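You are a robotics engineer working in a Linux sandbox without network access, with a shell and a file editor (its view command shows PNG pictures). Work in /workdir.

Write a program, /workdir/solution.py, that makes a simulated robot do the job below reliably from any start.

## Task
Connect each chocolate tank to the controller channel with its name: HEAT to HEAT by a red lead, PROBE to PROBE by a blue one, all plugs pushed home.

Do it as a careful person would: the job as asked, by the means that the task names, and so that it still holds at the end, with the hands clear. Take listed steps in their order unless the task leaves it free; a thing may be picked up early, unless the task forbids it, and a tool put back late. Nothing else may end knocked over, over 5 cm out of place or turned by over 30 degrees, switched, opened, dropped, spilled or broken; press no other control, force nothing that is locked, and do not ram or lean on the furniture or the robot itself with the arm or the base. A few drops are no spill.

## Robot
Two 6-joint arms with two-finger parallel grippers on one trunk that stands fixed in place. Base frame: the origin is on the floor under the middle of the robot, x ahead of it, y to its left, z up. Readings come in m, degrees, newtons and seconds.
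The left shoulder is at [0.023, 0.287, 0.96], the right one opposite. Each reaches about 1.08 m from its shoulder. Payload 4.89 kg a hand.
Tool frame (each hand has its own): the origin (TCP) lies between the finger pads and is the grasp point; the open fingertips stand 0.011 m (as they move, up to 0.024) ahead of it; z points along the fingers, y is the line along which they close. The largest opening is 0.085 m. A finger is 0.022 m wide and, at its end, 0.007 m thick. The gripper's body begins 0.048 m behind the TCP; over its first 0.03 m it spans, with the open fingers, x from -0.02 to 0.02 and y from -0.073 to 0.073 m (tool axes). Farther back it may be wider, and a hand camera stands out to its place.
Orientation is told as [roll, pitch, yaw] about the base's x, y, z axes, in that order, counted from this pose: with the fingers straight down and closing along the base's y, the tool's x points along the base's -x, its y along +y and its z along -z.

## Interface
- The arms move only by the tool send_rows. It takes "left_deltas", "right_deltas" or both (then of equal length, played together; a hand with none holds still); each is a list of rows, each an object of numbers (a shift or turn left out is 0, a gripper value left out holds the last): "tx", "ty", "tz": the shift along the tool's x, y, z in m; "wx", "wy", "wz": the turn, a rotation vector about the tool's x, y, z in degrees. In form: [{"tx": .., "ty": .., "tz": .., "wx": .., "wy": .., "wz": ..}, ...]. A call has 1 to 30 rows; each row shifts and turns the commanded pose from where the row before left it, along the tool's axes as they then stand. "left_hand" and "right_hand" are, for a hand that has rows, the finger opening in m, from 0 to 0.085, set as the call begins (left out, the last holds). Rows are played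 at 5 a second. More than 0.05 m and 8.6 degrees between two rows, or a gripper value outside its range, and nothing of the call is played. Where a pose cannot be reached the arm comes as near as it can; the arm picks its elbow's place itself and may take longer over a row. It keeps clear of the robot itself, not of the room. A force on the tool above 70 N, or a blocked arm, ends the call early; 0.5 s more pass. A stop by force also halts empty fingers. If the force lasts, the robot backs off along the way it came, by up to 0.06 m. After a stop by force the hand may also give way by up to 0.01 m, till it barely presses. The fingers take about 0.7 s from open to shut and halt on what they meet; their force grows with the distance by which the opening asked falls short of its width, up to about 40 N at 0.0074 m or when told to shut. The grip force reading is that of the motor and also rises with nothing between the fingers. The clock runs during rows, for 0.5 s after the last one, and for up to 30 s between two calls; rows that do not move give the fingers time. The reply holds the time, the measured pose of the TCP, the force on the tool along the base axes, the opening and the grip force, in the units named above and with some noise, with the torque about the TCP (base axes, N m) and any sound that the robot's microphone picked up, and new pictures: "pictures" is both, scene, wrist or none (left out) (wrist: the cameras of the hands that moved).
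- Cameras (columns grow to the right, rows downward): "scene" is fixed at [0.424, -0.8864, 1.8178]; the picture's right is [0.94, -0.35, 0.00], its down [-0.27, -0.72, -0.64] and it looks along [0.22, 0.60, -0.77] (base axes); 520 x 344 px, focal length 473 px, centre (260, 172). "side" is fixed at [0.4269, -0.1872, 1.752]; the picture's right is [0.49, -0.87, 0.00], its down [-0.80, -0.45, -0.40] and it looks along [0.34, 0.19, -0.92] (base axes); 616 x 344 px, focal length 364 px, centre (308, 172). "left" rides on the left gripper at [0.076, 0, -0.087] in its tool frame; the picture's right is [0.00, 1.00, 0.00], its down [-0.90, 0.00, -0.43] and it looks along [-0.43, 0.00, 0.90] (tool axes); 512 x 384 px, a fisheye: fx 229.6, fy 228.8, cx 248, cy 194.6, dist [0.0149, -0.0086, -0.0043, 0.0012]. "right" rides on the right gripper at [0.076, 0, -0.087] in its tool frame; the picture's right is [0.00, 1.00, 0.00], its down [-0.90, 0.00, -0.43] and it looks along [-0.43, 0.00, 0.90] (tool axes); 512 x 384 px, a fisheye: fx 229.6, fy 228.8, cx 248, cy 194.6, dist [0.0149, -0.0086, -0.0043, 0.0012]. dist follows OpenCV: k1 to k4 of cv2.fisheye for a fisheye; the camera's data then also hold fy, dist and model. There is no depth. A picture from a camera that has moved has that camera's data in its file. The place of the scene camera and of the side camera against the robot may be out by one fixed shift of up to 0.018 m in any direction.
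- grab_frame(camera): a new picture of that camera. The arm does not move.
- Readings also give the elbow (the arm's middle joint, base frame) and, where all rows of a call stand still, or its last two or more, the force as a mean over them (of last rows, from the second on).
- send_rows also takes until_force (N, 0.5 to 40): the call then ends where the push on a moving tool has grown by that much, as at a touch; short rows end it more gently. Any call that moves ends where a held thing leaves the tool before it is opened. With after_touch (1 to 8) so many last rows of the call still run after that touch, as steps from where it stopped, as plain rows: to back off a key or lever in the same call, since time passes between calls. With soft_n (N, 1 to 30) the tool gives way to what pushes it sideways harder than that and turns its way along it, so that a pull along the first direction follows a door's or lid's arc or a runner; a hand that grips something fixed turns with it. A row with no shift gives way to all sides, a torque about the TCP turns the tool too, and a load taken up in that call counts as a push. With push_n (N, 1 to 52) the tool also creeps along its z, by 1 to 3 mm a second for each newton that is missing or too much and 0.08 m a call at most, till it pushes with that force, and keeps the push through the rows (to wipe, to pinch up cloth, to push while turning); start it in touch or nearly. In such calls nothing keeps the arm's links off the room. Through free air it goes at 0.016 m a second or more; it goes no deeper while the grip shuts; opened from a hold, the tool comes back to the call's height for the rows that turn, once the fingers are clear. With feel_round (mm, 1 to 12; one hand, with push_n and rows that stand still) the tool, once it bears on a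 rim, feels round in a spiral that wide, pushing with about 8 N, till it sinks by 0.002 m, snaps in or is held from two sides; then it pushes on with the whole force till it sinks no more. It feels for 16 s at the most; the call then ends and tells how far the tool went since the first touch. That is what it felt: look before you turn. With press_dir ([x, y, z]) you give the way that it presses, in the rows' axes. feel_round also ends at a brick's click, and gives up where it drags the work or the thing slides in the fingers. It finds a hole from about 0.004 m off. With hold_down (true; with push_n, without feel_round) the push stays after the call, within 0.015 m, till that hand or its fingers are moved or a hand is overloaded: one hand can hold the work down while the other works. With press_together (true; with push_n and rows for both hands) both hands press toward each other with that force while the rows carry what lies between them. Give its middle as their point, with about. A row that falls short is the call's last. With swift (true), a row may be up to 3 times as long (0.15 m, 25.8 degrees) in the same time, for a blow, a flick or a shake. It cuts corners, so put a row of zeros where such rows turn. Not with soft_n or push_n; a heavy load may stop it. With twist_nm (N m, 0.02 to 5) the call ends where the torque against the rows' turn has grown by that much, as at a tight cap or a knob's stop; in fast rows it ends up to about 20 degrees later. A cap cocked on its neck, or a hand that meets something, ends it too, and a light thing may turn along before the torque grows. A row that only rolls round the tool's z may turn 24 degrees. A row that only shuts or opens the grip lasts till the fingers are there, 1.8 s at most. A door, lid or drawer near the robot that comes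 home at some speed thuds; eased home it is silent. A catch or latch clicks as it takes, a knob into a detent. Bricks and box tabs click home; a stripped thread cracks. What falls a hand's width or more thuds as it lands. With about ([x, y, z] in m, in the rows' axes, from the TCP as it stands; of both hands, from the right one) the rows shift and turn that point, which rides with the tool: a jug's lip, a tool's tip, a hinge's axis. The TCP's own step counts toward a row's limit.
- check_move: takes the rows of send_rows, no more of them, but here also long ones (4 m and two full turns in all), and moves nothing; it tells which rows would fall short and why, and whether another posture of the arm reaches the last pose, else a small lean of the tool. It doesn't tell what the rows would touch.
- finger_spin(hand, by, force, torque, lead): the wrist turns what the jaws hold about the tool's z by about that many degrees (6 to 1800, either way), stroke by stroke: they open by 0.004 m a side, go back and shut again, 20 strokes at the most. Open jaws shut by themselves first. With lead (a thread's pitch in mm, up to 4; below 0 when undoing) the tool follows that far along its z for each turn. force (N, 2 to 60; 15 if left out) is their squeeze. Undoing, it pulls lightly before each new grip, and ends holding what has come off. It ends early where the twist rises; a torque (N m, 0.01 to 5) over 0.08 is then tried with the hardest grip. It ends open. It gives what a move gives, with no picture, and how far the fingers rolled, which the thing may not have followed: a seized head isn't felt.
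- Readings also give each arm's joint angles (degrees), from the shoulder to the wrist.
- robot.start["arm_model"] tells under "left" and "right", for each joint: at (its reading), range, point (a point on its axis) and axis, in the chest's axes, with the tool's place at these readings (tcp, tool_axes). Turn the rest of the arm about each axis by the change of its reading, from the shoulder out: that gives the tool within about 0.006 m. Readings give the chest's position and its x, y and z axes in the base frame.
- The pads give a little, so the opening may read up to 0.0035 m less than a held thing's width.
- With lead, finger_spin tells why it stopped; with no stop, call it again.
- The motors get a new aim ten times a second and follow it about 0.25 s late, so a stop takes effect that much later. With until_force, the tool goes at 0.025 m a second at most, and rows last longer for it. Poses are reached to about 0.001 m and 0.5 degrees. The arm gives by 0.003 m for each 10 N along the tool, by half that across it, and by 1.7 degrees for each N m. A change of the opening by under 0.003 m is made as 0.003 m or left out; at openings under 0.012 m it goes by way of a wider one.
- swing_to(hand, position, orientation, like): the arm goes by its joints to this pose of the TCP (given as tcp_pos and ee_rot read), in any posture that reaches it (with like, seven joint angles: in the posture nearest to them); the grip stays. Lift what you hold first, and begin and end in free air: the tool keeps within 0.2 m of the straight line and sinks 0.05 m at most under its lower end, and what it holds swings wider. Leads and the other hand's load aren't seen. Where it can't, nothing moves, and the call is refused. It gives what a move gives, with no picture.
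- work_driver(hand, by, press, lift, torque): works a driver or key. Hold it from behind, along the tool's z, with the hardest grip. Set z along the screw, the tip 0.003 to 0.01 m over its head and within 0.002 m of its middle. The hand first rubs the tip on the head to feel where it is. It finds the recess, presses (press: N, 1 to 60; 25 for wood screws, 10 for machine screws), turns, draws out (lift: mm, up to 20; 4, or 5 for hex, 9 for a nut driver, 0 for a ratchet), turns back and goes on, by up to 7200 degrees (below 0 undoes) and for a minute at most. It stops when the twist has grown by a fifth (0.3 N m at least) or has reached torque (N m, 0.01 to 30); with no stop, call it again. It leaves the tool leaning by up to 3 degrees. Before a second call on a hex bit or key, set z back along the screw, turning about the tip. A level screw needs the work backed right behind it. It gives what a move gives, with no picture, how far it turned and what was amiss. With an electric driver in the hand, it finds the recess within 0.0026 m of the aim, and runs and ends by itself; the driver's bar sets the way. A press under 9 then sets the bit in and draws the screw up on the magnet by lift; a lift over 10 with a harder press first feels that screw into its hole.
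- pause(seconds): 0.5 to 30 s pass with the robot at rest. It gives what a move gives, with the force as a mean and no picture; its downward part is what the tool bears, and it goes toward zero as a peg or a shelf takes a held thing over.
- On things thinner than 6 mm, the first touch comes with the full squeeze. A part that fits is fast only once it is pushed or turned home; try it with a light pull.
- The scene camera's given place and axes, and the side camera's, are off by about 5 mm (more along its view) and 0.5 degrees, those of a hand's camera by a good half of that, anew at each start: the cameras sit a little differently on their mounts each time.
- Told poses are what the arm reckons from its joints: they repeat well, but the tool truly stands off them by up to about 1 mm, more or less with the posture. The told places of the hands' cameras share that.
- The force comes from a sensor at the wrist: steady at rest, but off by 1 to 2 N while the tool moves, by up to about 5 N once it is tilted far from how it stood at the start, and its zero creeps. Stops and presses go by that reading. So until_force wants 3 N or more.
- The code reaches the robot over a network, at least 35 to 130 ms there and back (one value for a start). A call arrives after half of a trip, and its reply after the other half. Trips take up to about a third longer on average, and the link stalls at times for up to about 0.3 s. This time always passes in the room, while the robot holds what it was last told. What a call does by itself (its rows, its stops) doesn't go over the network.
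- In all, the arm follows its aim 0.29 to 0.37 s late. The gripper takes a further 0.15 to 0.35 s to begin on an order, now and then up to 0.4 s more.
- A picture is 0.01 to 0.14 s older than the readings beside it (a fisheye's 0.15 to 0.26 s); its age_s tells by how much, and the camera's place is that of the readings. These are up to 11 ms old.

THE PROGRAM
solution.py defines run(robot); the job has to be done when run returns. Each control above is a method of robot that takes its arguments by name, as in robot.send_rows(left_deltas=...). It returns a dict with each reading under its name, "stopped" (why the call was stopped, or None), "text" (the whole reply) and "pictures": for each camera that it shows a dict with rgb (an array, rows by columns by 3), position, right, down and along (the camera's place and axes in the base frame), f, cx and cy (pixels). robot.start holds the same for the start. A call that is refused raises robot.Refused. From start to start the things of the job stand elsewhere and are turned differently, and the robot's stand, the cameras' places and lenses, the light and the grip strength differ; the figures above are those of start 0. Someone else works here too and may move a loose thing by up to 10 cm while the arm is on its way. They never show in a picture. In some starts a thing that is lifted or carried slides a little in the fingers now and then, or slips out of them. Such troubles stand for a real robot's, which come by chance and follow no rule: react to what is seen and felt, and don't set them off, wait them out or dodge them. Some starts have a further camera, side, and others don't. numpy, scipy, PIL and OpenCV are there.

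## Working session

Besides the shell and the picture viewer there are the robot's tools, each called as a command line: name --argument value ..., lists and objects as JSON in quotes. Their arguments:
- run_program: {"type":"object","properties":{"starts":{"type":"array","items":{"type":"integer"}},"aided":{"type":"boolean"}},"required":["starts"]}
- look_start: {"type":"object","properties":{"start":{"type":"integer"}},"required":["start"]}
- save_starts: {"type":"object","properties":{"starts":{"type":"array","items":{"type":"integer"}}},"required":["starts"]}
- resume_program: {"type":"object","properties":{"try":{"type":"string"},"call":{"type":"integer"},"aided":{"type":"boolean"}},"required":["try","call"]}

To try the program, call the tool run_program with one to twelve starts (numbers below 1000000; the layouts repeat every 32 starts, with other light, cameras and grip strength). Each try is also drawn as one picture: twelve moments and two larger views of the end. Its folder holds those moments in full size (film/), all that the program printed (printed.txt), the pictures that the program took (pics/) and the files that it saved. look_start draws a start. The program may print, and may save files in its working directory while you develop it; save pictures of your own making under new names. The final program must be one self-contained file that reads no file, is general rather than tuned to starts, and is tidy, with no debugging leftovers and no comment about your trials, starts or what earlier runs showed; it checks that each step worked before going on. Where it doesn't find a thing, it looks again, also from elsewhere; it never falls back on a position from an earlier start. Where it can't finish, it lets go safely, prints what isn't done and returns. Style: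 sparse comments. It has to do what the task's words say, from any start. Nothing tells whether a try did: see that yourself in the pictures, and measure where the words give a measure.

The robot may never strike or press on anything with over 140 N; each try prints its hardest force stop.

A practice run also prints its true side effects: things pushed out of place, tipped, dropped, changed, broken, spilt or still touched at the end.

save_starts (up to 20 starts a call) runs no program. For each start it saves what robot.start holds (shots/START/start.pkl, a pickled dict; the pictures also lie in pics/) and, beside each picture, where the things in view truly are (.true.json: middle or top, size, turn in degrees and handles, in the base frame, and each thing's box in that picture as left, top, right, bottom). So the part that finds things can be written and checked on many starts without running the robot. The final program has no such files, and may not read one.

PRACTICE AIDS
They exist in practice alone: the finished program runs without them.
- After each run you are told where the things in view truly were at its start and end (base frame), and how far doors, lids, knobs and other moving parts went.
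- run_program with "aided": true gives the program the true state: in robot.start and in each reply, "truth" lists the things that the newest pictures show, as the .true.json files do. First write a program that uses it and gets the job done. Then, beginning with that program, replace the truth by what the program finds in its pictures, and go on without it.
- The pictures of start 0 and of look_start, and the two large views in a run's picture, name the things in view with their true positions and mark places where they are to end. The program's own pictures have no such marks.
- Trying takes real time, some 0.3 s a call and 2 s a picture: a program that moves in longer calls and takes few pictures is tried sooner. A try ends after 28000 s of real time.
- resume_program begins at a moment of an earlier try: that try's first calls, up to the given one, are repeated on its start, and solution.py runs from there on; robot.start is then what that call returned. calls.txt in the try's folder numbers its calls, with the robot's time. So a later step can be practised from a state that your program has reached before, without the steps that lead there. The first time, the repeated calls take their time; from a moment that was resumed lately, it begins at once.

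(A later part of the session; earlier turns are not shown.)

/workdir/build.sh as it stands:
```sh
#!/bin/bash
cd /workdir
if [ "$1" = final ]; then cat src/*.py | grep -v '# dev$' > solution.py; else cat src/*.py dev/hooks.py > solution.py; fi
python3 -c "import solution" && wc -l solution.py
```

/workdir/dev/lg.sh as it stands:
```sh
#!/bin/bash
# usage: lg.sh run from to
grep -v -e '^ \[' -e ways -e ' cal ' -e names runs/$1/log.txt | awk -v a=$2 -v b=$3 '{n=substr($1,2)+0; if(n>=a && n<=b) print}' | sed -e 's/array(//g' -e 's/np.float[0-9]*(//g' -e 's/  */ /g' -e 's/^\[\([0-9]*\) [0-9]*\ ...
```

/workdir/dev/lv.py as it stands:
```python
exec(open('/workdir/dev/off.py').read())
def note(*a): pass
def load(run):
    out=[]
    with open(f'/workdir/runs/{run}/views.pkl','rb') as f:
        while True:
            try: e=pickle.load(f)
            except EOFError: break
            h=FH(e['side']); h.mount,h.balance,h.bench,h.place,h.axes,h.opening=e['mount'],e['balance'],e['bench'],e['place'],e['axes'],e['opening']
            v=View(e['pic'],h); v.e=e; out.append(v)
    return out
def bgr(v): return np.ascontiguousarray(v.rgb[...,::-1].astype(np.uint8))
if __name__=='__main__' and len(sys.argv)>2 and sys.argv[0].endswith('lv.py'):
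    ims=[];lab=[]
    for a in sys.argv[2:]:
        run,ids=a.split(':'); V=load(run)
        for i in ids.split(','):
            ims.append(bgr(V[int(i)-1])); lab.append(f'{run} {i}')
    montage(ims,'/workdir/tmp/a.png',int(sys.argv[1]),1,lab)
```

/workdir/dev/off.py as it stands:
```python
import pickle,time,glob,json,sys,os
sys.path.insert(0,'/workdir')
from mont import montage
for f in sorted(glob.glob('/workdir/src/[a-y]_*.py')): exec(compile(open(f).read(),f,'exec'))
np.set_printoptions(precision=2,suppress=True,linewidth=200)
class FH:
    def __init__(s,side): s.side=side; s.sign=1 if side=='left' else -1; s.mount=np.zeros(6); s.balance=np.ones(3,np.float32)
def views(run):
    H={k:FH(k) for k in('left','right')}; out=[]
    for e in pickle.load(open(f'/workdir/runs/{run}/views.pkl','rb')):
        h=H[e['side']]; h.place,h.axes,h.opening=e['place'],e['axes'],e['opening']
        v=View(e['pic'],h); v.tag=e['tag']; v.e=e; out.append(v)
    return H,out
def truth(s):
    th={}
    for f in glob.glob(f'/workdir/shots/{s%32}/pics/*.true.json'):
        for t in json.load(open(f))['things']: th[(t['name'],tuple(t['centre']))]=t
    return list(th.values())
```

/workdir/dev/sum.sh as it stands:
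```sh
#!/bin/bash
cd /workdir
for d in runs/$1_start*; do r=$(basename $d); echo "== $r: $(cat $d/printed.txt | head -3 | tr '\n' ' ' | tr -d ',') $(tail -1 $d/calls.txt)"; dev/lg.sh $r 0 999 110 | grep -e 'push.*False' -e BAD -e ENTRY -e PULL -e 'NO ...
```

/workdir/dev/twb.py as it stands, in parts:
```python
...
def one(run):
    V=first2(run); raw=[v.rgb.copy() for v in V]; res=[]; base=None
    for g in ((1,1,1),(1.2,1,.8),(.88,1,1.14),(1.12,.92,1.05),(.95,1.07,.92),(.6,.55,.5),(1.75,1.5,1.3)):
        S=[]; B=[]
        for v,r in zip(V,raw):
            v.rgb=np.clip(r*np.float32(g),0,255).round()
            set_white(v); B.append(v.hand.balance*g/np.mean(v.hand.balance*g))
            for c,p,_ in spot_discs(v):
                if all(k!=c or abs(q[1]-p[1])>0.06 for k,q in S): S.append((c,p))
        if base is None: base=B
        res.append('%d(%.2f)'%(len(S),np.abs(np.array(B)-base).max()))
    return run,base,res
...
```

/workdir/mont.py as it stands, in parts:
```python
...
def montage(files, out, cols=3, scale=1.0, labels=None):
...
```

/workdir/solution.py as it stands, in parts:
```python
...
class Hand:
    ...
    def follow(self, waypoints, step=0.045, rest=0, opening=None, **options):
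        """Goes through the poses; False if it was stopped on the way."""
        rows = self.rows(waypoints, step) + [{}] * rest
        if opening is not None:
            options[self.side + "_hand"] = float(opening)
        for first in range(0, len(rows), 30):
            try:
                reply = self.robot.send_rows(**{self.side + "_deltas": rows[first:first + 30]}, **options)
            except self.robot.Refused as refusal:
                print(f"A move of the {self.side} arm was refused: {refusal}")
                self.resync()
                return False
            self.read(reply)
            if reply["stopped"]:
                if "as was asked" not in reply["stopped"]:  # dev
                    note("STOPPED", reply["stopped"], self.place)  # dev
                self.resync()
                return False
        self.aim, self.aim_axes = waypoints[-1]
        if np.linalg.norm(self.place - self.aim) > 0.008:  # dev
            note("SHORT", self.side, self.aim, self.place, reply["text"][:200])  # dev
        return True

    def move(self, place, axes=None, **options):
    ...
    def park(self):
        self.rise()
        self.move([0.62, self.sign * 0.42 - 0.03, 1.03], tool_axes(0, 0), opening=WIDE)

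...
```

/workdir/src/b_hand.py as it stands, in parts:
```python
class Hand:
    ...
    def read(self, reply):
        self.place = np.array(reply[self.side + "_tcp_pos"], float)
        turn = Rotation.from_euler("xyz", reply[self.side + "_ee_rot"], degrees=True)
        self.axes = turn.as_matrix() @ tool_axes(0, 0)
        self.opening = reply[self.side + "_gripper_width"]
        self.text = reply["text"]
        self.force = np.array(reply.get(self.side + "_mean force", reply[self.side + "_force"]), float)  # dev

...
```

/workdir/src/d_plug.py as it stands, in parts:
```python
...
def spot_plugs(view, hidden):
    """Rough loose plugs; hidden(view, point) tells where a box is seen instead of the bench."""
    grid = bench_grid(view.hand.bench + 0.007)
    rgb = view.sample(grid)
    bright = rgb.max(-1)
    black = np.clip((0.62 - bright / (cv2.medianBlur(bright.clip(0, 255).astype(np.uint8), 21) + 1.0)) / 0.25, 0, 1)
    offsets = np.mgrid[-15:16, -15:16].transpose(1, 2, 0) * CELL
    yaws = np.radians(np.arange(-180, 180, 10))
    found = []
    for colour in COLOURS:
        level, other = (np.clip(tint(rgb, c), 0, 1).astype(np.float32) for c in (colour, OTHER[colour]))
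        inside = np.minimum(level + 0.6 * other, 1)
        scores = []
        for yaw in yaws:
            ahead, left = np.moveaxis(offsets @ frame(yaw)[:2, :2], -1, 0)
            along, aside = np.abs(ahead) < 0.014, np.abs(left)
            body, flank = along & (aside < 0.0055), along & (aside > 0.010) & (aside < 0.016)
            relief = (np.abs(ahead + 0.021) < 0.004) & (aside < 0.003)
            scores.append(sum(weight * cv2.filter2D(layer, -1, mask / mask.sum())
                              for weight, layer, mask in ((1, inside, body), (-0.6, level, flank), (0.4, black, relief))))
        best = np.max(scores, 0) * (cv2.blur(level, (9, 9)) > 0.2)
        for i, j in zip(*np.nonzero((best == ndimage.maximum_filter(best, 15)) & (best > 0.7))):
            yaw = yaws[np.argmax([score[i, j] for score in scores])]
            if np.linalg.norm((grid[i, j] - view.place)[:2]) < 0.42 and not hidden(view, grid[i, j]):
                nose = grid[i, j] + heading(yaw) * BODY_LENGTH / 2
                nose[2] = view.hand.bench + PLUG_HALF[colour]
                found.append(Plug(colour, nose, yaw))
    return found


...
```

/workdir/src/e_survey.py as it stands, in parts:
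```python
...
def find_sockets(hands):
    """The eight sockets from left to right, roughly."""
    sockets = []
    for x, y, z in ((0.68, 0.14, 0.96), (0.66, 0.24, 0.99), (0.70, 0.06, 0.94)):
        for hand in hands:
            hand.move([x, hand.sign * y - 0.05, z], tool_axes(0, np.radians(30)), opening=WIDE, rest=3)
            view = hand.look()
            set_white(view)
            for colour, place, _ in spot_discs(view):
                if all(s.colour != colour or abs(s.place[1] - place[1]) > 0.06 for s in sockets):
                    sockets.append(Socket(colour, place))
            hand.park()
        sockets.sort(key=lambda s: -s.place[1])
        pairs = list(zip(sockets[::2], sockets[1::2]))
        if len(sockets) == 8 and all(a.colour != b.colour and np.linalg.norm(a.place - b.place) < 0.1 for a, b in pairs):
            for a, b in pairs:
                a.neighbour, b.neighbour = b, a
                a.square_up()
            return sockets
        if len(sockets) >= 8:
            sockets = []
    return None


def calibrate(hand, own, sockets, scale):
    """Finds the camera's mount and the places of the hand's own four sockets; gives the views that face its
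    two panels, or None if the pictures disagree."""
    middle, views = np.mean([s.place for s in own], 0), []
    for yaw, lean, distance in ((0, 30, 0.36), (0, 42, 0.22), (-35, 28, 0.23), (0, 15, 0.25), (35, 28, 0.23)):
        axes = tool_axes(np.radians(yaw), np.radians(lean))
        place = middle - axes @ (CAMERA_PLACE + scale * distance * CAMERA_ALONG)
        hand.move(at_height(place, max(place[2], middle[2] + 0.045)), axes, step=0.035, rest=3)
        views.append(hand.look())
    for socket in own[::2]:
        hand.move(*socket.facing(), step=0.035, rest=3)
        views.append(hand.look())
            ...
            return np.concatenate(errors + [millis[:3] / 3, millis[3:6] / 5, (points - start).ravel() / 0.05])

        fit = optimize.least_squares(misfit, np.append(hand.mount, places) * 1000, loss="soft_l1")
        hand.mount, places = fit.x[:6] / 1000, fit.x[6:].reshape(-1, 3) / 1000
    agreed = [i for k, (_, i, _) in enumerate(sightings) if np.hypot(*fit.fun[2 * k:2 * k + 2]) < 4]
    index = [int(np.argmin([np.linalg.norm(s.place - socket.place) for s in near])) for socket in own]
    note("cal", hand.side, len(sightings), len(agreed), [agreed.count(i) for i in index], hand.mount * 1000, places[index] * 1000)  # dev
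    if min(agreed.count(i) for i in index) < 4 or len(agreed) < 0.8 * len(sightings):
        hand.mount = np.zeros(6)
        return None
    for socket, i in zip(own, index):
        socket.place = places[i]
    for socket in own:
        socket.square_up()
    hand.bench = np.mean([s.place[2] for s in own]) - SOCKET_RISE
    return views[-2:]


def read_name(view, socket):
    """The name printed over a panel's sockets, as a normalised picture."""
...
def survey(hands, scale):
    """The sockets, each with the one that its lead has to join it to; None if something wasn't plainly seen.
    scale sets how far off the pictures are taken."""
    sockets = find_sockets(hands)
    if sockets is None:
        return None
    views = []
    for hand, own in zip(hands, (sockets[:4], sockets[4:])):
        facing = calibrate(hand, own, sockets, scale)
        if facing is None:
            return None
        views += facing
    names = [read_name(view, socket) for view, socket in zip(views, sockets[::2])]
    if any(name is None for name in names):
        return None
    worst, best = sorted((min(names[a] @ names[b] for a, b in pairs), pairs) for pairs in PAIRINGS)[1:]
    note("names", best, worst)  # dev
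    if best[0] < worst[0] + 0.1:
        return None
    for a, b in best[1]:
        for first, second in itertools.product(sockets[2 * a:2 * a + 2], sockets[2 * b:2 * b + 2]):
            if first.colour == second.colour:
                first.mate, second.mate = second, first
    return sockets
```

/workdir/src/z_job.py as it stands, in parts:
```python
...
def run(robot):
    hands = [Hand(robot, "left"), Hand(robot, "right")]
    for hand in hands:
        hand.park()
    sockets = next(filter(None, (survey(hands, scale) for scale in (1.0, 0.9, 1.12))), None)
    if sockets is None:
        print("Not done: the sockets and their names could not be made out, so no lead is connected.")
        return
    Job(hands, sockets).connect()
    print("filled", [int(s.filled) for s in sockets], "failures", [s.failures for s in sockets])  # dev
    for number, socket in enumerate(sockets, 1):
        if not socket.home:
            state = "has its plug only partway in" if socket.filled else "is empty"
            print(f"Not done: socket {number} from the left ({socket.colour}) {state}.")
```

run_program --starts '[6018,6020,6027,6029,6022,6028,6032,6034,6035,6037,6055,6045]'

```text
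start 6018: the program ran to its end; ended at 535 s after 259 calls; force stops 0; side effects: none; picture: runs/027_start6018/film.png
truly, at the start (base frame, m): red lead middle [0.638, 0.199, 0.743]; red plug middle [0.733, 0.281, 0.747], turned -80.0 degrees; red plug middle [0.754, 0.153, 0.747], turned -80.0 degrees; blue lead middle [0.676, 0.019, 0.743]; blue plug middle [0.79, 0.075, 0.746], turned -95.0 degrees; blue plug middle [0.78, -0.055, 0.746], turned -95.0 degrees; red lead middle [0.68, -0.178, 0.743]; red plug middle [0.783, -0.106, 0.747], turned -86.0 degrees; red plug middle [0.791, -0.236, 0.747], turned -86.0 degrees; blue lead middle [0.587, -0.234, 0.74]; blue plug middle [0.693, -0.165, 0.747], turned -87.0 degrees; blue plug middle [0.699, -0.295, 0.746], turned -87.0 degrees
truly, at the end (base frame, m): red lead middle [0.754, 0.143, 0.758]; red plug middle [0.859, 0.246, 0.776], turned -87.0 degrees; red plug middle [0.842, 0.036, 0.776], turned -87.0 degrees; blue lead middle [0.756, 0.076, 0.758]; blue plug middle [0.865, 0.177, 0.776], turned -87.0 degrees; blue plug middle [0.848, -0.02, 0.776], turned -87.0 degrees; red lead middle [0.75, -0.19, 0.757]; red plug middle [0.85, -0.085, 0.776], turned -86.0 degrees; red plug middle [0.842, -0.292, 0.776], turned -84.0 degrees; blue lead middle [0.756, -0.256, 0.76]; blue plug middle [0.856, -0.14, 0.776], turned -86.0 degrees; blue plug middle [0.851, -0.362, 0.776], turned -84.0 degrees
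filled [1, 1, 1, 1, 1, 1, 1, 1] failures [0, 0, 0, 0, 0, 0, 0, 0]

start 6020: the program ran to its end; ended at 508 s after 255 calls; force stops 0; side effects: none; picture: runs/027_start6020/film.png
truly, at the start (base frame, m): red lead middle [0.639, 0.209, 0.744]; red plug middle [0.703, 0.32, 0.747], turned -61.0 degrees; red plug middle [0.758, 0.206, 0.748], turned -57.0 degrees; blue lead middle [0.684, 0.085, 0.745]; blue plug middle [0.786, 0.153, 0.746], turned -89.0 degrees; blue plug middle [0.799, 0.027, 0.746], turned -86.0 degrees; red lead middle [0.673, -0.071, 0.743]; red plug middle [0.781, -0.007, 0.747], turned -91.0 degrees; red plug middle [0.779, -0.137, 0.747], turned -91.0 degrees; blue lead middle [0.637, -0.303, 0.743]; blue plug middle [0.75, -0.245, 0.746], turned -93.0 degrees; blue plug middle [0.742, -0.374, 0.746], turned -93.0 degrees
truly, at the end (base frame, m): red lead middle [0.755, 0.196, 0.757]; red plug middle [0.862, 0.301, 0.776], turned -93.0 degrees; red plug middle [0.835, 0.082, 0.776], turned -90.0 degrees; blue lead middle [0.75, 0.134, 0.759]; blue plug middle [0.861, 0.231, 0.776], turned -93.0 degrees; blue plug middle [0.838, 0.026, 0.776], turned -89.0 degrees; red lead middle [0.748, -0.141, 0.756]; red plug middle [0.836, -0.038, 0.776], turned -89.0 degrees; red plug middle [0.855, -0.237, 0.776], turned -85.0 degrees; blue lead middle [0.753, -0.209, 0.758]; blue plug middle [0.839, -0.094, 0.776], turned -89.0 degrees; blue plug middle [0.863, -0.306, 0.776], turned -86.0 degrees
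filled [1, 1, 1, 1, 1, 1, 1, 1] failures [0, 0, 0, 0, 0, 0, 0, 0]

start 6027: the program ran to its end; ended at 543 s after 250 calls; force stops 0; side effects: none; picture: runs/027_start6027/film.png
truly, at the start (base frame, m): red lead middle [0.691, 0.262, 0.743]; red plug middle [0.793, 0.335, 0.747], turned -86.0 degrees; red plug middle [0.803, 0.205, 0.747], turned -86.0 degrees; blue lead middle [0.636, -0.034, 0.743]; blue plug middle [0.758, 0.0, 0.746], turned -105.0 degrees; blue plug middle [0.725, -0.125, 0.746], turned -105.0 degrees; red lead middle [0.664, -0.108, 0.744]; red plug middle [0.777, -0.055, 0.747], turned -96.0 degrees; red plug middle [0.764, -0.184, 0.747], turned -96.0 degrees; blue lead middle [0.665, -0.313, 0.743]; blue plug middle [0.784, -0.269, 0.746], turned -100.0 degrees; blue plug middle [0.761, -0.397, 0.746], turned -100.0 degrees
truly, at the end (base frame, m): red lead middle [0.758, 0.132, 0.757]; red plug middle [0.851, 0.228, 0.776], turned -91.0 degrees; red plug middle [0.863, 0.035, 0.776], turned -94.0 degrees; blue lead middle [0.766, 0.039, 0.76]; blue plug middle [0.852, 0.158, 0.776], turned -91.0 degrees; blue plug middle [0.861, -0.022, 0.776], turned -93.0 degrees; red lead middle [0.762, -0.145, 0.763]; red plug middle [0.855, -0.085, 0.776], turned -95.0 degrees; red plug middle [0.846, -0.27, 0.776], turned -92.0 degrees; blue lead middle [0.749, -0.235, 0.757]; blue plug middle [0.853, -0.141, 0.776], turned -94.0 degrees; blue plug middle [0.846, -0.34, 0.776], turned -92.0 degrees
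filled [1, 1, 1, 1, 1, 1, 1, 1] failures [0, 0, 0, 0, 0, 0, 0, 0]

start 6029: the program ran to its end; ended at 539 s after 257 calls; force stops 0; side effects: none; picture: runs/027_start6029/film.png
truly, at the start (base frame, m): red lead middle [0.675, 0.351, 0.743]; red plug middle [0.792, 0.396, 0.747], turned -100.0 degrees; red plug middle [0.769, 0.268, 0.747], turned -100.0 degrees; blue lead middle [0.698, -0.019, 0.743]; blue plug middle [0.765, 0.09, 0.746], turned -62.0 degrees; blue plug middle [0.825, -0.026, 0.746], turned -62.0 degrees; red lead middle [0.706, -0.024, 0.744]; red plug middle [0.806, 0.048, 0.747], turned -89.0 degrees; red plug middle [0.82, -0.085, 0.747], turned -85.0 degrees; blue lead middle [0.631, -0.246, 0.743]; blue plug middle [0.745, -0.188, 0.746], turned -94.0 degrees; blue plug middle [0.736, -0.318, 0.746], turned -94.0 degrees
truly, at the end (base frame, m): red lead middle [0.749, 0.22, 0.756]; red plug middle [0.843, 0.322, 0.776], turned -81.0 degrees; red plug middle [0.855, 0.133, 0.776], turned -89.0 degrees; blue lead middle [0.769, 0.127, 0.76]; blue plug middle [0.856, 0.253, 0.776], turned -81.0 degrees; blue plug middle [0.858, 0.077, 0.776], turned -88.0 degrees; red lead middle [0.765, -0.059, 0.759]; red plug middle [0.856, 0.014, 0.776], turned -90.0 degrees; red plug middle [0.852, -0.182, 0.776], turned -91.0 degrees; blue lead middle [0.757, -0.147, 0.758]; blue plug middle [0.859, -0.043, 0.776], turned -89.0 degrees; blue plug middle [0.853, -0.252, 0.776], turned -91.0 degrees
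filled [1, 1, 1, 1, 1, 1, 1, 1] failures [0, 0, 0, 0, 0, 0, 0, 0]

start 6022: the program ran to its end; ended at 537 s after 253 calls; force stops 0; side effects: none; picture: runs/027_start6022/film.png
truly, at the start (base frame, m): red lead middle [0.688, 0.292, 0.743]; red plug middle [0.812, 0.314, 0.747], turned -111.0 degrees; red plug middle [0.765, 0.193, 0.747], turned -111.0 degrees; blue lead middle [0.684, -0.096, 0.744]; blue plug middle [0.759, 0.015, 0.746], turned -64.0 degrees; blue plug middle [0.804, -0.111, 0.746], turned -61.0 degrees; red lead middle [0.674, -0.113, 0.743]; red plug middle [0.789, -0.067, 0.747], turned -100.0 degrees; red plug middle [0.77, -0.196, 0.747], turned -100.0 degrees; blue lead middle [0.66, -0.296, 0.743]; blue plug middle [0.788, -0.297, 0.746], turned -121.0 degrees; blue plug middle [0.72, -0.408, 0.746], turned -121.0 degrees
truly, at the end (base frame, m): red lead middle [0.763, 0.145, 0.756]; red plug middle [0.852, 0.248, 0.776], turned -96.0 degrees; red plug middle [0.864, 0.038, 0.776], turned -90.0 degrees; blue lead middle [0.757, 0.079, 0.757]; blue plug middle [0.847, 0.179, 0.776], turned -96.0 degrees; blue plug middle [0.866, -0.018, 0.776], turned -90.0 degrees; red lead middle [0.762, -0.18, 0.757]; red plug middle [0.864, -0.082, 0.776], turned -90.0 degrees; red plug middle [0.855, -0.281, 0.776], turned -85.0 degrees; blue lead middle [0.766, -0.248, 0.76]; blue plug middle [0.866, -0.138, 0.776], turned -90.0 degrees; blue plug middle [0.863, -0.351, 0.776], turned -85.0 degrees
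filled [1, 1, 1, 1, 1, 1, 1, 1] failures [0, 0, 0, 0, 0, 0, 0, 0]

start 6028: the program ran to its end; ended at 708 s after 334 calls; force stops 0; side effects: none; picture: runs/027_start6028/film.png
truly, at the start (base frame, m): red lead middle [0.691, 0.34, 0.743]; red plug middle [0.814, 0.363, 0.747], turned -111.0 degrees; red plug middle [0.768, 0.242, 0.747], turned -111.0 degrees; blue lead middle [0.7, -0.054, 0.743]; blue plug middle [0.809, 0.011, 0.746], turned -90.0 degrees; blue plug middle [0.81, -0.119, 0.746], turned -90.0 degrees; red lead middle [0.681, -0.125, 0.744]; red plug middle [0.791, -0.076, 0.747], turned -100.0 degrees; red plug middle [0.782, -0.207, 0.747], turned -98.0 degrees; blue lead middle [0.662, -0.356, 0.743]; blue plug middle [0.741, -0.257, 0.746], turned -69.0 degrees; blue plug middle [0.787, -0.379, 0.746], turned -69.0 degrees
truly, at the end (base frame, m): red lead middle [0.756, 0.145, 0.761]; red plug middle [0.849, 0.257, 0.776], turned -81.0 degrees; red plug middle [0.859, 0.041, 0.776], turned -96.0 degrees; blue lead middle [0.758, 0.083, 0.757]; blue plug middle [0.862, 0.188, 0.776], turned -81.0 degrees; blue plug middle [0.856, -0.015, 0.776], turned -96.0 degrees; red lead middle [0.759, -0.177, 0.757]; red plug middle [0.847, -0.079, 0.776], turned -95.0 degrees; red plug middle [0.864, -0.28, 0.776], turned -90.0 degrees; blue lead middle [0.758, -0.244, 0.758]; blue plug middle [0.844, -0.135, 0.776], turned -96.0 degrees; blue plug middle [0.867, -0.35, 0.776], turned -90.0 degrees
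filled [1, 1, 1, 1, 1, 1, 1, 1] failures [0, 0, 0, 0, 1, 0, 0, 0]

start 6032: the program ran to its end; ended at 725 s after 348 calls; force stops 0; side effects: none; picture: runs/027_start6032/film.png
truly, at the start (base frame, m): red lead middle [0.672, 0.227, 0.743]; red plug middle [0.785, 0.282, 0.747], turned -96.0 degrees; red plug middle [0.773, 0.152, 0.747], turned -96.0 degrees; blue lead middle [0.651, 0.054, 0.744]; blue plug middle [0.775, 0.082, 0.746], turned -108.0 degrees; blue plug middle [0.736, -0.042, 0.746], turned -108.0 degrees; red lead middle [0.676, 0.006, 0.743]; red plug middle [0.798, 0.029, 0.747], turned -110.0 degrees; red plug middle [0.753, -0.093, 0.747], turned -110.0 degrees; blue lead middle [0.697, -0.308, 0.743]; blue plug middle [0.807, -0.244, 0.746], turned -91.0 degrees; blue plug middle [0.806, -0.374, 0.746], turned -91.0 degrees
truly, at the end (base frame, m): red lead middle [0.761, 0.254, 0.757]; red plug middle [0.861, 0.357, 0.776], turned -91.0 degrees; red plug middle [0.854, 0.147, 0.776], turned -91.0 degrees; blue lead middle [0.757, 0.19, 0.764]; blue plug middle [0.863, 0.287, 0.776], turned -91.0 degrees; blue plug middle [0.855, 0.091, 0.776], turned -91.0 degrees; red lead middle [0.751, -0.072, 0.757]; red plug middle [0.852, 0.027, 0.776], turned -91.0 degrees; red plug middle [0.847, -0.173, 0.776], turned -88.0 degrees; blue lead middle [0.796, -0.12, 0.774]; blue plug middle [0.852, -0.029, 0.776], turned -90.0 degrees; blue plug middle [0.852, -0.243, 0.776], turned -88.0 degrees
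filled [1, 1, 1, 1, 1, 1, 1, 1] failures [0, 0, 0, 0, 0, 2, 0, 0]

start 6034: the program ran to its end; ended at 736 s after 347 calls; force stops 0; side effects: none; picture: runs/027_start6034/film.png
truly, at the start (base frame, m): red lead middle [0.66, 0.253, 0.743]; red plug middle [0.777, 0.298, 0.747], turned -100.0 degrees; red plug middle [0.755, 0.17, 0.747], turned -100.0 degrees; blue lead middle [0.659, -0.097, 0.744]; blue plug middle [0.756, -0.013, 0.746], turned -80.0 degrees; blue plug middle [0.779, -0.141, 0.746], turned -80.0 degrees; red lead middle [0.667, -0.165, 0.743]; red plug middle [0.761, -0.082, 0.747], turned -80.0 degrees; red plug middle [0.784, -0.21, 0.747], turned -80.0 degrees; blue lead middle [0.698, -0.391, 0.743]; blue plug middle [0.814, -0.338, 0.746], turned -96.0 degrees; blue plug middle [0.8, -0.467, 0.746], turned -96.0 degrees
truly, at the end (base frame, m): red lead middle [0.753, 0.128, 0.757]; red plug middle [0.85, 0.232, 0.776], turned -85.0 degrees; red plug middle [0.853, 0.033, 0.776], turned -88.0 degrees; blue lead middle [0.755, 0.066, 0.759]; blue plug middle [0.859, 0.162, 0.776], turned -85.0 degrees; blue plug middle [0.857, -0.023, 0.776], turned -88.0 degrees; red lead middle [0.756, -0.177, 0.757]; red plug middle [0.857, -0.087, 0.776], turned -88.0 degrees; red plug middle [0.857, -0.27, 0.776], turned -94.0 degrees; blue lead middle [0.798, -0.219, 0.771]; blue plug middle [0.861, -0.143, 0.776], turned -88.0 degrees; blue plug middle [0.854, -0.34, 0.776], turned -94.0 degrees
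filled [1, 1, 1, 1, 1, 1, 1, 1] failures [0, 0, 0, 0, 0, 2, 0, 0]

start 6035: the program ran to its end; ended at 546 s after 252 calls; force stops 0; side effects: none; picture: runs/027_start6035/film.png
truly, at the start (base frame, m): red lead middle [0.686, 0.334, 0.743]; red plug middle [0.811, 0.323, 0.747], turned -127.0 degrees; red plug middle [0.734, 0.218, 0.747], turned -127.0 degrees; blue lead middle [0.655, 0.072, 0.743]; blue plug middle [0.773, 0.119, 0.746], turned -99.0 degrees; blue plug middle [0.753, -0.009, 0.746], turned -99.0 degrees; red lead middle [0.657, -0.161, 0.743]; red plug middle [0.735, -0.063, 0.747], turned -70.0 degrees; red plug middle [0.78, -0.185, 0.747], turned -70.0 degrees; blue lead middle [0.701, -0.367, 0.743]; blue plug middle [0.809, -0.3, 0.746], turned -89.0 degrees; blue plug middle [0.812, -0.43, 0.746], turned -89.0 degrees
truly, at the end (base frame, m): red lead middle [0.754, 0.136, 0.76]; red plug middle [0.84, 0.246, 0.776], turned -88.0 degrees; red plug middle [0.864, 0.038, 0.776], turned -90.0 degrees; blue lead middle [0.754, 0.073, 0.758]; blue plug middle [0.845, 0.176, 0.776], turned -87.0 degrees; blue plug middle [0.866, -0.018, 0.776], turned -90.0 degrees; red lead middle [0.766, -0.178, 0.757]; red plug middle [0.864, -0.082, 0.776], turned -90.0 degrees; red plug middle [0.864, -0.28, 0.776], turned -90.0 degrees; blue lead middle [0.767, -0.246, 0.759]; blue plug middle [0.866, -0.138, 0.776], turned -90.0 degrees; blue plug middle [0.867, -0.35, 0.776], turned -90.0 degrees
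filled [1, 1, 1, 1, 1, 1, 1, 1] failures [0, 0, 0, 0, 0, 0, 0, 0]

start 6037: the program ran to its end; ended at 538 s after 260 calls; force stops 0; side effects: none; picture: runs/027_start6037/film.png
truly, at the start (base frame, m): red lead middle [0.627, 0.155, 0.744]; red plug middle [0.749, 0.184, 0.747], turned -108.0 degrees; red plug middle [0.709, 0.06, 0.747], turned -108.0 degrees; blue lead middle [0.668, 0.071, 0.743]; blue plug middle [0.789, 0.109, 0.746], turned -103.0 degrees; blue plug middle [0.76, -0.017, 0.746], turned -103.0 degrees; red lead middle [0.642, -0.108, 0.743]; red plug middle [0.755, -0.055, 0.747], turned -96.0 degrees; red plug middle [0.742, -0.184, 0.747], turned -96.0 degrees; blue lead middle [0.675, -0.364, 0.743]; blue plug middle [0.758, -0.267, 0.746], turned -71.0 degrees; blue plug middle [0.8, -0.39, 0.746], turned -71.0 degrees
truly, at the end (base frame, m): red lead middle [0.75, 0.132, 0.758]; red plug middle [0.856, 0.224, 0.776], turned -87.0 degrees; red plug middle [0.844, 0.035, 0.776], turned -93.0 degrees; blue lead middle [0.749, 0.068, 0.758]; blue plug middle [0.862, 0.154, 0.776], turned -87.0 degrees; blue plug middle [0.844, -0.021, 0.776], turned -93.0 degrees; red lead middle [0.752, -0.183, 0.756]; red plug middle [0.839, -0.085, 0.776], turned -92.0 degrees; red plug middle [0.861, -0.28, 0.776], turned -90.0 degrees; blue lead middle [0.753, -0.25, 0.758]; blue plug middle [0.839, -0.141, 0.776], turned -93.0 degrees; blue plug middle [0.864, -0.35, 0.776], turned -90.0 degrees
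filled [1, 1, 1, 1, 1, 1, 1, 1] failures [0, 0, 0, 0, 0, 0, 0, 0]

start 6055: the program ran to its end; ended at 521 s after 250 calls; force stops 0; side effects: none; picture: runs/027_start6055/film.png
truly, at the start (base frame, m): red lead middle [0.699, 0.302, 0.743]; red plug middle [0.81, 0.36, 0.747], turned -93.0 degrees; red plug middle [0.802, 0.23, 0.747], turned -93.0 degrees; blue lead middle [0.673, 0.055, 0.743]; blue plug middle [0.783, 0.12, 0.746], turned -90.0 degrees; blue plug middle [0.783, -0.01, 0.746], turned -90.0 degrees; red lead middle [0.664, -0.076, 0.743]; red plug middle [0.788, -0.058, 0.747], turned -113.0 degrees; red plug middle [0.738, -0.178, 0.747], turned -113.0 degrees; blue lead middle [0.685, -0.348, 0.743]; blue plug middle [0.81, -0.32, 0.746], turned -108.0 degrees; blue plug middle [0.77, -0.444, 0.746], turned -108.0 degrees
truly, at the end (base frame, m): red lead middle [0.758, 0.15, 0.759]; red plug middle [0.864, 0.25, 0.776], turned -90.0 degrees; red plug middle [0.849, 0.044, 0.776], turned -93.0 degrees; blue lead middle [0.756, 0.089, 0.758]; blue plug middle [0.867, 0.18, 0.776], turned -90.0 degrees; blue plug middle [0.849, -0.012, 0.776], turned -93.0 degrees; red lead middle [0.742, -0.16, 0.757]; red plug middle [0.844, -0.076, 0.776], turned -92.0 degrees; red plug middle [0.844, -0.249, 0.776], turned -92.0 degrees; blue lead middle [0.741, -0.223, 0.759]; blue plug middle [0.843, -0.132, 0.776], turned -92.0 degrees; blue plug middle [0.844, -0.32, 0.776], turned -92.0 degrees
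filled [1, 1, 1, 1, 1, 1, 1, 1] failures [0, 0, 0, 0, 0, 0, 0, 0]

start 6045: the program ran to its end; ended at 532 s after 250 calls; force stops 0; side effects: none; picture: runs/027_start6045/film.png
truly, at the start (base frame, m): red lead middle [0.593, 0.16, 0.742]; red plug middle [0.71, 0.205, 0.747], turned -100.0 degrees; red plug middle [0.687, 0.077, 0.748], turned -100.0 degrees; blue lead middle [0.675, 0.104, 0.743]; blue plug middle [0.788, 0.165, 0.746], turned -92.0 degrees; blue plug middle [0.782, 0.035, 0.746], turned -92.0 degrees; red lead middle [0.658, -0.159, 0.743]; red plug middle [0.774, -0.11, 0.747], turned -98.0 degrees; red plug middle [0.755, -0.238, 0.747], turned -98.0 degrees; blue lead middle [0.725, -0.442, 0.743]; blue plug middle [0.812, -0.348, 0.746], turned -73.0 degrees; blue plug middle [0.849, -0.473, 0.746], turned -73.0 degrees
truly, at the end (base frame, m): red lead middle [0.755, 0.129, 0.759]; red plug middle [0.845, 0.231, 0.776], turned -87.0 degrees; red plug middle [0.864, 0.033, 0.776], turned -91.0 degrees; blue lead middle [0.756, 0.063, 0.758]; blue plug middle [0.851, 0.161, 0.776], turned -87.0 degrees; blue plug middle [0.866, -0.023, 0.776], turned -90.0 degrees; red lead middle [0.758, -0.172, 0.757]; red plug middle [0.864, -0.087, 0.776], turned -90.0 degrees; red plug middle [0.856, -0.261, 0.776], turned -91.0 degrees; blue lead middle [0.759, -0.234, 0.76]; blue plug middle [0.867, -0.143, 0.776], turned -90.0 degrees; blue plug middle [0.858, -0.331, 0.776], turned -91.0 degrees
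filled [1, 1, 1, 1, 1, 1, 1, 1] failures [0, 0, 0, 0, 0, 0, 0, 0]
```

```bash
cd /workdir; dev/sum.sh 027 9 | sed -e 's/\[[0-9]*\] PRESS[^;]*;\[[0-9]*\] push[^;]*;//g' | cut -c1-300 | grep -v '^$' | sed 's/filled .* failures//'; python3 - <<'E'
exec(open('/workdir/dev/lv.py').read().split("if __name__")[0])
ims=[]
for r in('027_start6032','027_start6034'):
    V=load(r); n=len(V); ims+= [bgr(V[n-3]),bgr(V[n-1])]
montage(ims,'/workdir/tmp/a.png',2,1,['6032','6032','6034','6034'])
E
```

```text
== 027_start6018:  [0 0 0 0 0 0 0 0]  259 535.4 s send_rows
[34] push [-4.58 0.55 0.71] [-1.8 0.3 0.9] False;[58] PRESS 0.004 0.013;
== 027_start6020:  [0 0 0 0 0 0 0 0]  255 508.0 s send_rows
[58] push [-4.63 0.19 1.13] [-1.8 -0.4 1.9] False;[58] PRESS 0.004 0.012;
== 027_start6022:  [0 0 0 0 0 0 0 0]  253 536.7 s send_rows
[61] ENTRY [0. 0. 0.];
== 027_start6027:  [0 0 0 0 0 0 0 0]  250 543.2 s send_rows
== 027_start6028:  [0 0 0 0 1 0 0 0]  334 708.0 s send_rows
[37] ENTRY [-4. -6. 0.];[64] BAD CARRY [-0.43 0.08 -0.57];[67] ENTRY [0. 0. 0.];
== 027_start6029:  [0 0 0 0 0 0 0 0]  257 539.2 s send_rows
[46] push [-2.05 -0.28 0.45] [ 4.7 -0.8 -0.2] False;[46] PRESS 0.002 0.012;
== 027_start6032:  [0 0 0 0 0 2 0 0]  348 724.6 s send_rows
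[55] ENTRY [-2. 6. 0.];[56] BAD LIFT [ -2.6 0.7 -20.8];[59] ENTRY [-14. 4. 0.];[65] PULL [ 767.48 -198.31 743.29] -29.036;[68] ENTRY [14. -4. 0.];
== 027_start6034:  [0 0 0 0 0 2 0 0]  347 736.4 s send_rows
[61] ENTRY [-2. 6. 0.];[62] BAD LIFT [ -1.3 -0.9 -31.1];[65] PULL [ 779.88 -299.1 743.7 ] -33.097;[68] ENTRY [14. -4. 0.];[74] PRESS 0.000 0.014;
== 027_start6035:  [0 0 0 0 0 0 0 0]  252 546.0 s send_rows
== 027_start6037:  [0 0 0 0 0 0 0 0]  260 537.6 s send_rows
[61] ENTRY [ 6. -2. 0.];
== 027_start6045:  [0 0 0 0 0 0 0 0]  250 532.0 s send_rows
[55] ENTRY [ 0. -8. 0.];
== 027_start6055:  [0 0 0 0 0 0 0 0]  250 521.0 s send_rows
```

View /workdir/tmp/a.png

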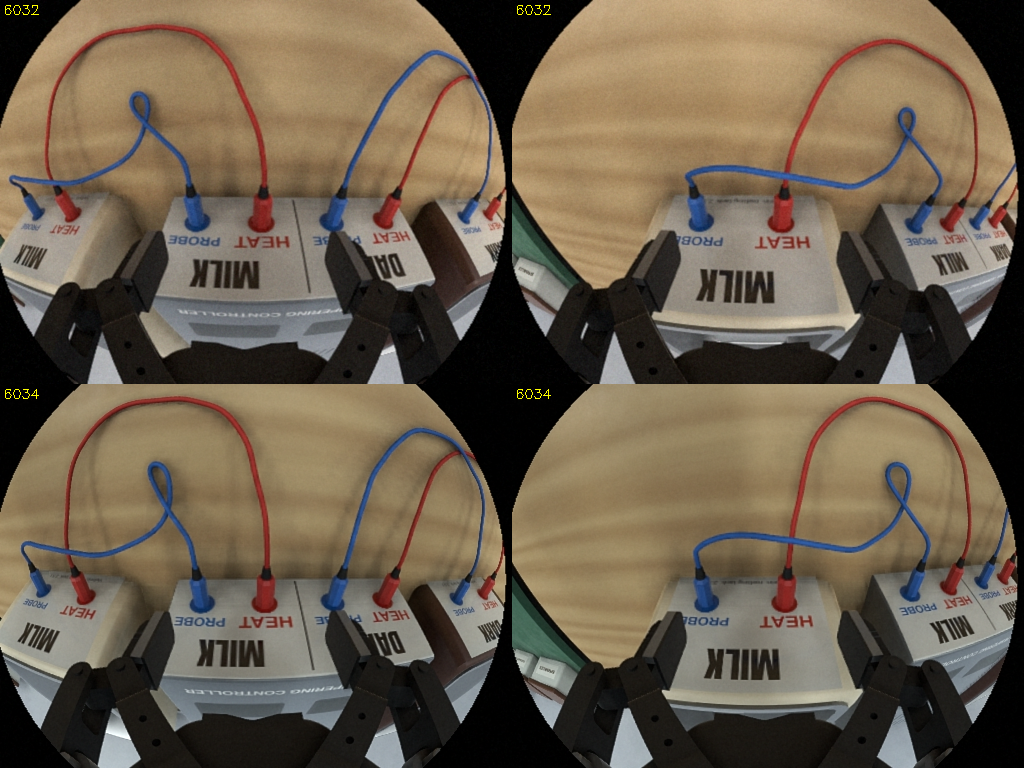

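```bash
cd /workdir && python3 - <<'E'
def sub(path, old, new):
    s=open(path).read(); assert s.count(old)==1,(path,old,s.count(old)); open(path,'w').write(s.replace(old,new))
Z='src/z_job.py'
sub(Z,'''state = "has its plug only partway in" if socket.filled else "is empty"''','''state = "has a plug that may not be home" if socket.filled else "is empty"''')
E
./build.sh final && awk 'length>120{print FILENAME": "FNR": "length}' solution.py; grep -n -e 'note(' -e 'keep(' -e '# dev' -e 'open(' -e pickle -e truth solution.py; python3 - <<'E'
import ast,re,collections
src=open('/workdir/solution.py').read(); tree=ast.parse(src)
loads=collections.Counter(n.id for n in ast.walk(tree) if isinstance(n,ast.Name) and isinstance(n.ctx,ast.Load))
attrs=collections.Counter(n.attr for n in ast.walk(tree) if isinstance(n,ast.Attribute) and isinstance(n.ctx,ast.Load))
for n in tree.body:
    if isinstance(n,ast.Assign):
        for t in n.targets:
            if not loads[t.id]: print('unused const',t.id)
    elif isinstance(n,(ast.FunctionDef,ast.ClassDef)) and not loads[n.name]: print('unused def',n.name)
    elif isinstance(n,(ast.Import,ast.ImportFrom)):
        for a in n.names:
            if not loads[a.asname or a.name]: print('unused import',a.name)
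for c in [n for n in tree.body if isinstance(n,ast.ClassDef)]:
    for f in c.body:
        if isinstance(f,ast.FunctionDef) and not attrs[f.name] and not f.name.startswith('__'): print('unused method',c.name,f.name)
        if isinstance(f,ast.AnnAssign) and not attrs[f.target.id]: print('unused field',c.name,f.target.id)
for n in ast.walk(tree):
    if isinstance(n,ast.Attribute) and isinstance(n.ctx,ast.Store) and not attrs[n.attr]: print('unread attr',n.attr)
for f in [n for n in ast.walk(tree) if isinstance(n,ast.FunctionDef)]:
    st={n.id for n in ast.walk(f) if isinstance(n,ast.Name) and isinstance(n.ctx,ast.Store)}|{a.arg for a in f.args.args}
    ld={n.id for n in ast.walk(f) if isinstance(n,ast.Name) and isinstance(n.ctx,ast.Load)}
    u=st-ld-{'_','self'}
    if u: print('unused local',f.name,u)
    if f.end_lineno-f.lineno>38: print('long',f.name,f.end_lineno-f.lineno)
print([l for l in src.split('\n') if '#' in l])
print(re.findall(r'\n{4,}',src), src[-200:])
E
```

```text
1070 solution.py
solution.py: 420: 122
solution.py: 568: 121
unused def run
long calibrate 42
["# The robot; points on the gripper are in the tool's frame.", '# The equipment.', '# The handling.', '# How far a plug may be off its guessed pose: mm ahead, left and up, degrees of yaw and rise.', '            # A lead may have been tugged, so every plug gets another press in the end.']
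[]     if not socket.home:
            state = "has a plug that may not be home" if socket.filled else "is empty"
            print(f"Not done: socket {number} from the left ({socket.colour}) {state}.")
```

```bash
cd /workdir && python3 - <<'E'
def sub(path, old, new):
    s=open(path).read(); assert s.count(old)==1,(path,old,s.count(old)); open(path,'w').write(s.replace(old,new))
sub('src/d_plug.py','''            scores.append(sum(weight * cv2.filter2D(layer, -1, mask / mask.sum())
                              for weight, layer, mask in ((1, inside, body), (-0.6, level, flank), (0.4, black, relief))))
''','''            terms = ((1, inside, body), (-0.6, level, flank), (0.4, black, relief))
            scores.append(sum(weight * cv2.filter2D(layer, -1, mask / mask.sum()) for weight, layer, mask in terms))
''')
S='src/e_survey.py'
sub(S,'''        if len(sockets) == 8 and all(a.colour != b.colour and np.linalg.norm(a.place - b.place) < 0.1 for a, b in pairs):
''','''        paired = all(a.colour != b.colour and np.linalg.norm(a.place - b.place) < 0.1 for a, b in pairs)
        if len(sockets) == 8 and paired:
''')
sub(S,'''def calibrate(hand, own, sockets, scale):
    """Finds the camera's mount and the places of the hand's own four sockets; gives the views that face its
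    two panels, or None if the pictures disagree."""
    middle, views''','''def look_round(hand, own, scale):
    """Pictures of the hand's own four sockets from several sides; the last two face its two panels."""
    middle, views''')
sub(S,'''    hand.park()

    near = sorted(''','''    hand.park()
    return views


def calibrate(hand, views, own, sockets):
    """Finds the camera's mount and the places of the hand's own sockets; False if the pictures disagree."""
    middle = np.mean([s.place for s in own], 0)
    near = sorted(''')
sub(S,'''        hand.mount = np.zeros(6)
        return None
''','''        hand.mount = np.zeros(6)
        return False
''')
sub(S,'''    return views[-2:]
''','''    return True
''')
sub(S,'''    views = []
    for hand, own in zip(hands, (sockets[:4], sockets[4:])):
        facing = calibrate(hand, own, sockets, scale)
        if facing is None:
            return None
        views += facing
    names = [read_name(view, socket) for view, socket in zip(views, sockets[::2])]
''','''    facing = []
    for hand, own in zip(hands, (sockets[:4], sockets[4:])):
        views = look_round(hand, own, scale)
        if not calibrate(hand, views, own, sockets):
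            return None
        facing += views[-2:]
    names = [read_name(view, socket) for view, socket in zip(facing, sockets[::2])]
''')
E
./build.sh final && awk 'length>120{print FILENAME": "FNR": "length}' solution.py; sed -n '/^def find_sockets/,/^@dataclass/p' solution.py; sed -n '/    def take/,/    def push/p' solution.py; grep -h ' names ' runs/02[067]_*/log.txt | sed -e 's/np.float32(//g' -e 's/.*names//' | awk '{print substr($1,2,4), $2 $3 $4 $5, substr($6,2,5)}' | sort | sed -n '1,3p;$p'
```

```text
1075 solution.py
def find_sockets(hands):
    """The eight sockets from left to right, roughly."""
    sockets = []
    for x, y, z in ((0.68, 0.14, 0.96), (0.66, 0.24, 0.99), (0.70, 0.06, 0.94)):
        for hand in hands:
            hand.move([x, hand.sign * y - 0.05, z], tool_axes(0, np.radians(30)), opening=WIDE, rest=3)
            view = hand.look()
            set_white(view)
            for colour, place, _ in spot_discs(view):
                if all(s.colour != colour or abs(s.place[1] - place[1]) > 0.06 for s in sockets):
                    sockets.append(Socket(colour, place))
            hand.park()
        sockets.sort(key=lambda s: -s.place[1])
        pairs = list(zip(sockets[::2], sockets[1::2]))
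        paired = all(a.colour != b.colour and np.linalg.norm(a.place - b.place) < 0.1 for a, b in pairs)
        if len(sockets) == 8 and paired:
            for a, b in pairs:
                a.neighbour, b.neighbour = b, a
                a.square_up()
            return sockets
        if len(sockets) >= 8:
            sockets = []
    return None


def look_round(hand, own, scale):
    """Pictures of the hand's own four sockets from several sides; the last two face its two panels."""
    middle, views = np.mean([s.place for s in own], 0), []
    for yaw, lean, distance in ((0, 30, 0.36), (0, 42, 0.22), (-35, 28, 0.23), (0, 15, 0.25), (35, 28, 0.23)):
        axes = tool_axes(np.radians(yaw), np.radians(lean))
        place = middle - axes @ (CAMERA_PLACE + scale * distance * CAMERA_ALONG)
        hand.move(at_height(place, max(place[2], middle[2] + 0.045)), axes, step=0.035, rest=3)
        views.append(hand.look())
    for socket in own[::2]:
        hand.move(*socket.facing(), step=0.035, rest=3)
        views.append(hand.look())
    hand.park()
    return views


def calibrate(hand, views, own, sockets):
    """Finds the camera's mount and the places of the hand's own sockets; False if the pictures disagree."""
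    middle = np.mean([s.place for s in own], 0)
    near = sorted((replace(s) for s in sockets), key=lambda s: np.linalg.norm(s.place - middle))[:6]
    places = np.array([s.place for s in near])
    for _ in range(3):
        sightings = []
        for view, (i, socket) in itertools.product(views, enumerate(near)):
            sight = places[i] - view.place
            if sight @ heading(socket.yaw) > 0.45 * np.linalg.norm(sight):
                centre = fit_disc(view, socket.colour, places[i], socket.yaw)
                if centre is not None:
                    sightings.append((view, i, view.project(centre)))

        def misfit(millis, sightings=sightings, start=places):
            mount, points = millis[:6] / 1000, millis[6:].reshape(-1, 3) / 1000
            errors = [(view.project(points[i], mount) - pixel) / 0.2 for view, i, pixel in sightings]
            return np.concatenate(errors + [millis[:3] / 3, millis[3:6] / 5, (points - start).ravel() / 0.05])

        fit = optimize.least_squares(misfit, np.append(hand.mount, places) * 1000, loss="soft_l1")
        hand.mount, places = fit.x[:6] / 1000, fit.x[6:].reshape(-1, 3) / 1000
    agreed = [i for k, (_, i, _) in enumerate(sightings) if np.hypot(*fit.fun[2 * k:2 * k + 2]) < 4]
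    index = [int(np.argmin([np.linalg.norm(s.place - socket.place) for s in near])) for socket in own]
    if min(agreed.count(i) for i in index) < 4 or len(agreed) < 0.8 * len(sightings):
        hand.mount = np.zeros(6)
        return False
    for socket, i in zip(own, index):
        socket.place = places[i]
    for socket in own:
        socket.square_up()
    hand.bench = np.mean([s.place[2] for s in own]) - SOCKET_RISE
    return True


def read_name(view, socket):
    """The name printed over a panel's sockets, as a normalised picture."""
    rgb, _ = patch(view, socket.panel, -frame(socket.yaw)[:, 1], -UP, (-0.04, 0.04), (-0.084, -0.03), 0.0005)
    shade = rgb.max(-1) / np.percentile(rgb.max(-1), 75)
    blots, _ = ndimage.label(shade < 0.6)
    rim = np.concatenate([blots[0], blots[-1], blots[:, 0], blots[:, -1]])
    letters = [box for k, box in enumerate(ndimage.find_objects(blots), 1)
               if k not in rim and box[0].stop - box[0].start > 24]
    if not letters:
        return None
    rows, columns = (slice(min(box[k].start for box in letters), max(box[k].stop for box in letters)) for k in (0, 1))
    word = cv2.GaussianBlur(cv2.resize(shade[rows, columns], (64, 28), interpolation=cv2.INTER_AREA), (0, 0), 1.0)
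    word = word.ravel() - word.mean()
    return word / np.linalg.norm(word)


def survey(hands, scale):
    """The sockets, each with the one that its lead has to join it to; None if something wasn't plainly seen.
    scale sets how far off the pictures are taken."""
    sockets = find_sockets(hands)
    if sockets is None:
        return None
    facing = []
    for hand, own in zip(hands, (sockets[:4], sockets[4:])):
        views = look_round(hand, own, scale)
        if not calibrate(hand, views, own, sockets):
            return None
        facing += views[-2:]
    names = [read_name(view, socket) for view, socket in zip(facing, sockets[::2])]
    if any(name is None for name in names):
        return None
    worst, best = sorted((min(names[a] @ names[b] for a, b in pairs), pairs) for pairs in PAIRINGS)[1:]
    if best[0] < worst[0] + 0.1:
        return None
    for a, b in best[1]:
        for first, second in itertools.product(sockets[2 * a:2 * a + 2], sockets[2 * b:2 * b + 2]):
            if first.colour == second.colour:
                first.mate, second.mate = second, first
    return sockets


@dataclass
    def take(self, hand, plug):
        """Grips the plug and lifts it; gives the grip, or None with nothing held."""
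        colour, half = plug.colour, PLUG_HALF[plug.colour]
        view = self.hover(hand, plug.middle, self.free_yaw(plug.middle, plug.yaw), loose_fit(colour))
        plug = fit_plug(view, replace(plug, nose=at_height(plug.nose, hand.bench + half)), LYING)
        yaw = self.free_yaw(plug.middle, plug.yaw) if plug else None
        if yaw is None:
            return None
        point, askew = plug.middle, abs(yaw - plug.yaw)
        opening = (2 * half + FINGER_WIDTH * np.sin(askew)) / np.cos(askew) + 2 * FINGER_GAP
        if not self.pinch(hand, point, yaw, opening, self.entry(plug, point, yaw)):
            return None
        plug = None
        if holds_plug(hand, colour):
            plug = fit_plug(hand.look(), Plug(colour, point + GRIP_BACK * heading(yaw), yaw), GRIPPED)
        if plug is None or abs((plug.middle - point) @ heading(yaw)) > 0.004:
            hand.jaws(opening)
            return None
        self.rises.append(plug.rise)
        grip = Grip(colour, (plug.middle - hand.place) @ hand.axes, np.median(self.rises))
        raised = hand.aim + (SOCKET_RISE - half + CARRY) * UP
        if hand.gently([(raised, hand.aim_axes)], 5, rest=3) and grip.look(hand):
            return grip
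        self.let_go(hand)
        return None

    def line_up(self, hand, grip, socket):
        """Carries the plug to its socket and looks at both; gives the plug as it sits when it is home, and the
        tool's pose for that, or None."""
        ahead, left, _ = frame(socket.yaw).T
        axes, seated = tool_axes(socket.yaw), socket.plug(hand.bench)
        inward = left * np.sign((socket.neighbour.place - socket.place) @ left)
        gates = [seated.middle - 0.026 * ahead + aside * inward + up * UP - axes @ grip.point
                 for aside, up in ((0.046, CARRY), (0.035, CARRY + 0.03))]
        way = [(self.in_lane(hand.aim), hand.aim_axes), (self.in_lane(gates[0]), axes)]
        for gate in gates:
            plug = grip.look(hand) if hand.gently(way + [(gate, axes)], 6, rest=3) else None
            if plug is None or grip.has_slid(hand, plug):
                return None
            centre = fit_disc(plug.view, socket.colour, seated.nose, socket.yaw)
            if centre is not None:
                seated.nose = plug.view.lowered(centre, seated.nose[2])
                axes = tool_axes(socket.yaw, LEAN - (plug.rise - grip.level))
                return seated, seated.middle - axes @ ((plug.middle - hand.place) @ hand.axes), axes
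            way = []
        return None

    def push(self, hand, seated, gap):
0.86 ((0,1),(2,3))) 0.250
0.89 ((0,1),(2,3))) 0.229
0.92 ((0,1),(2,3))) 0.277
0.97 ((0,1),(2,3))) 0.275
```

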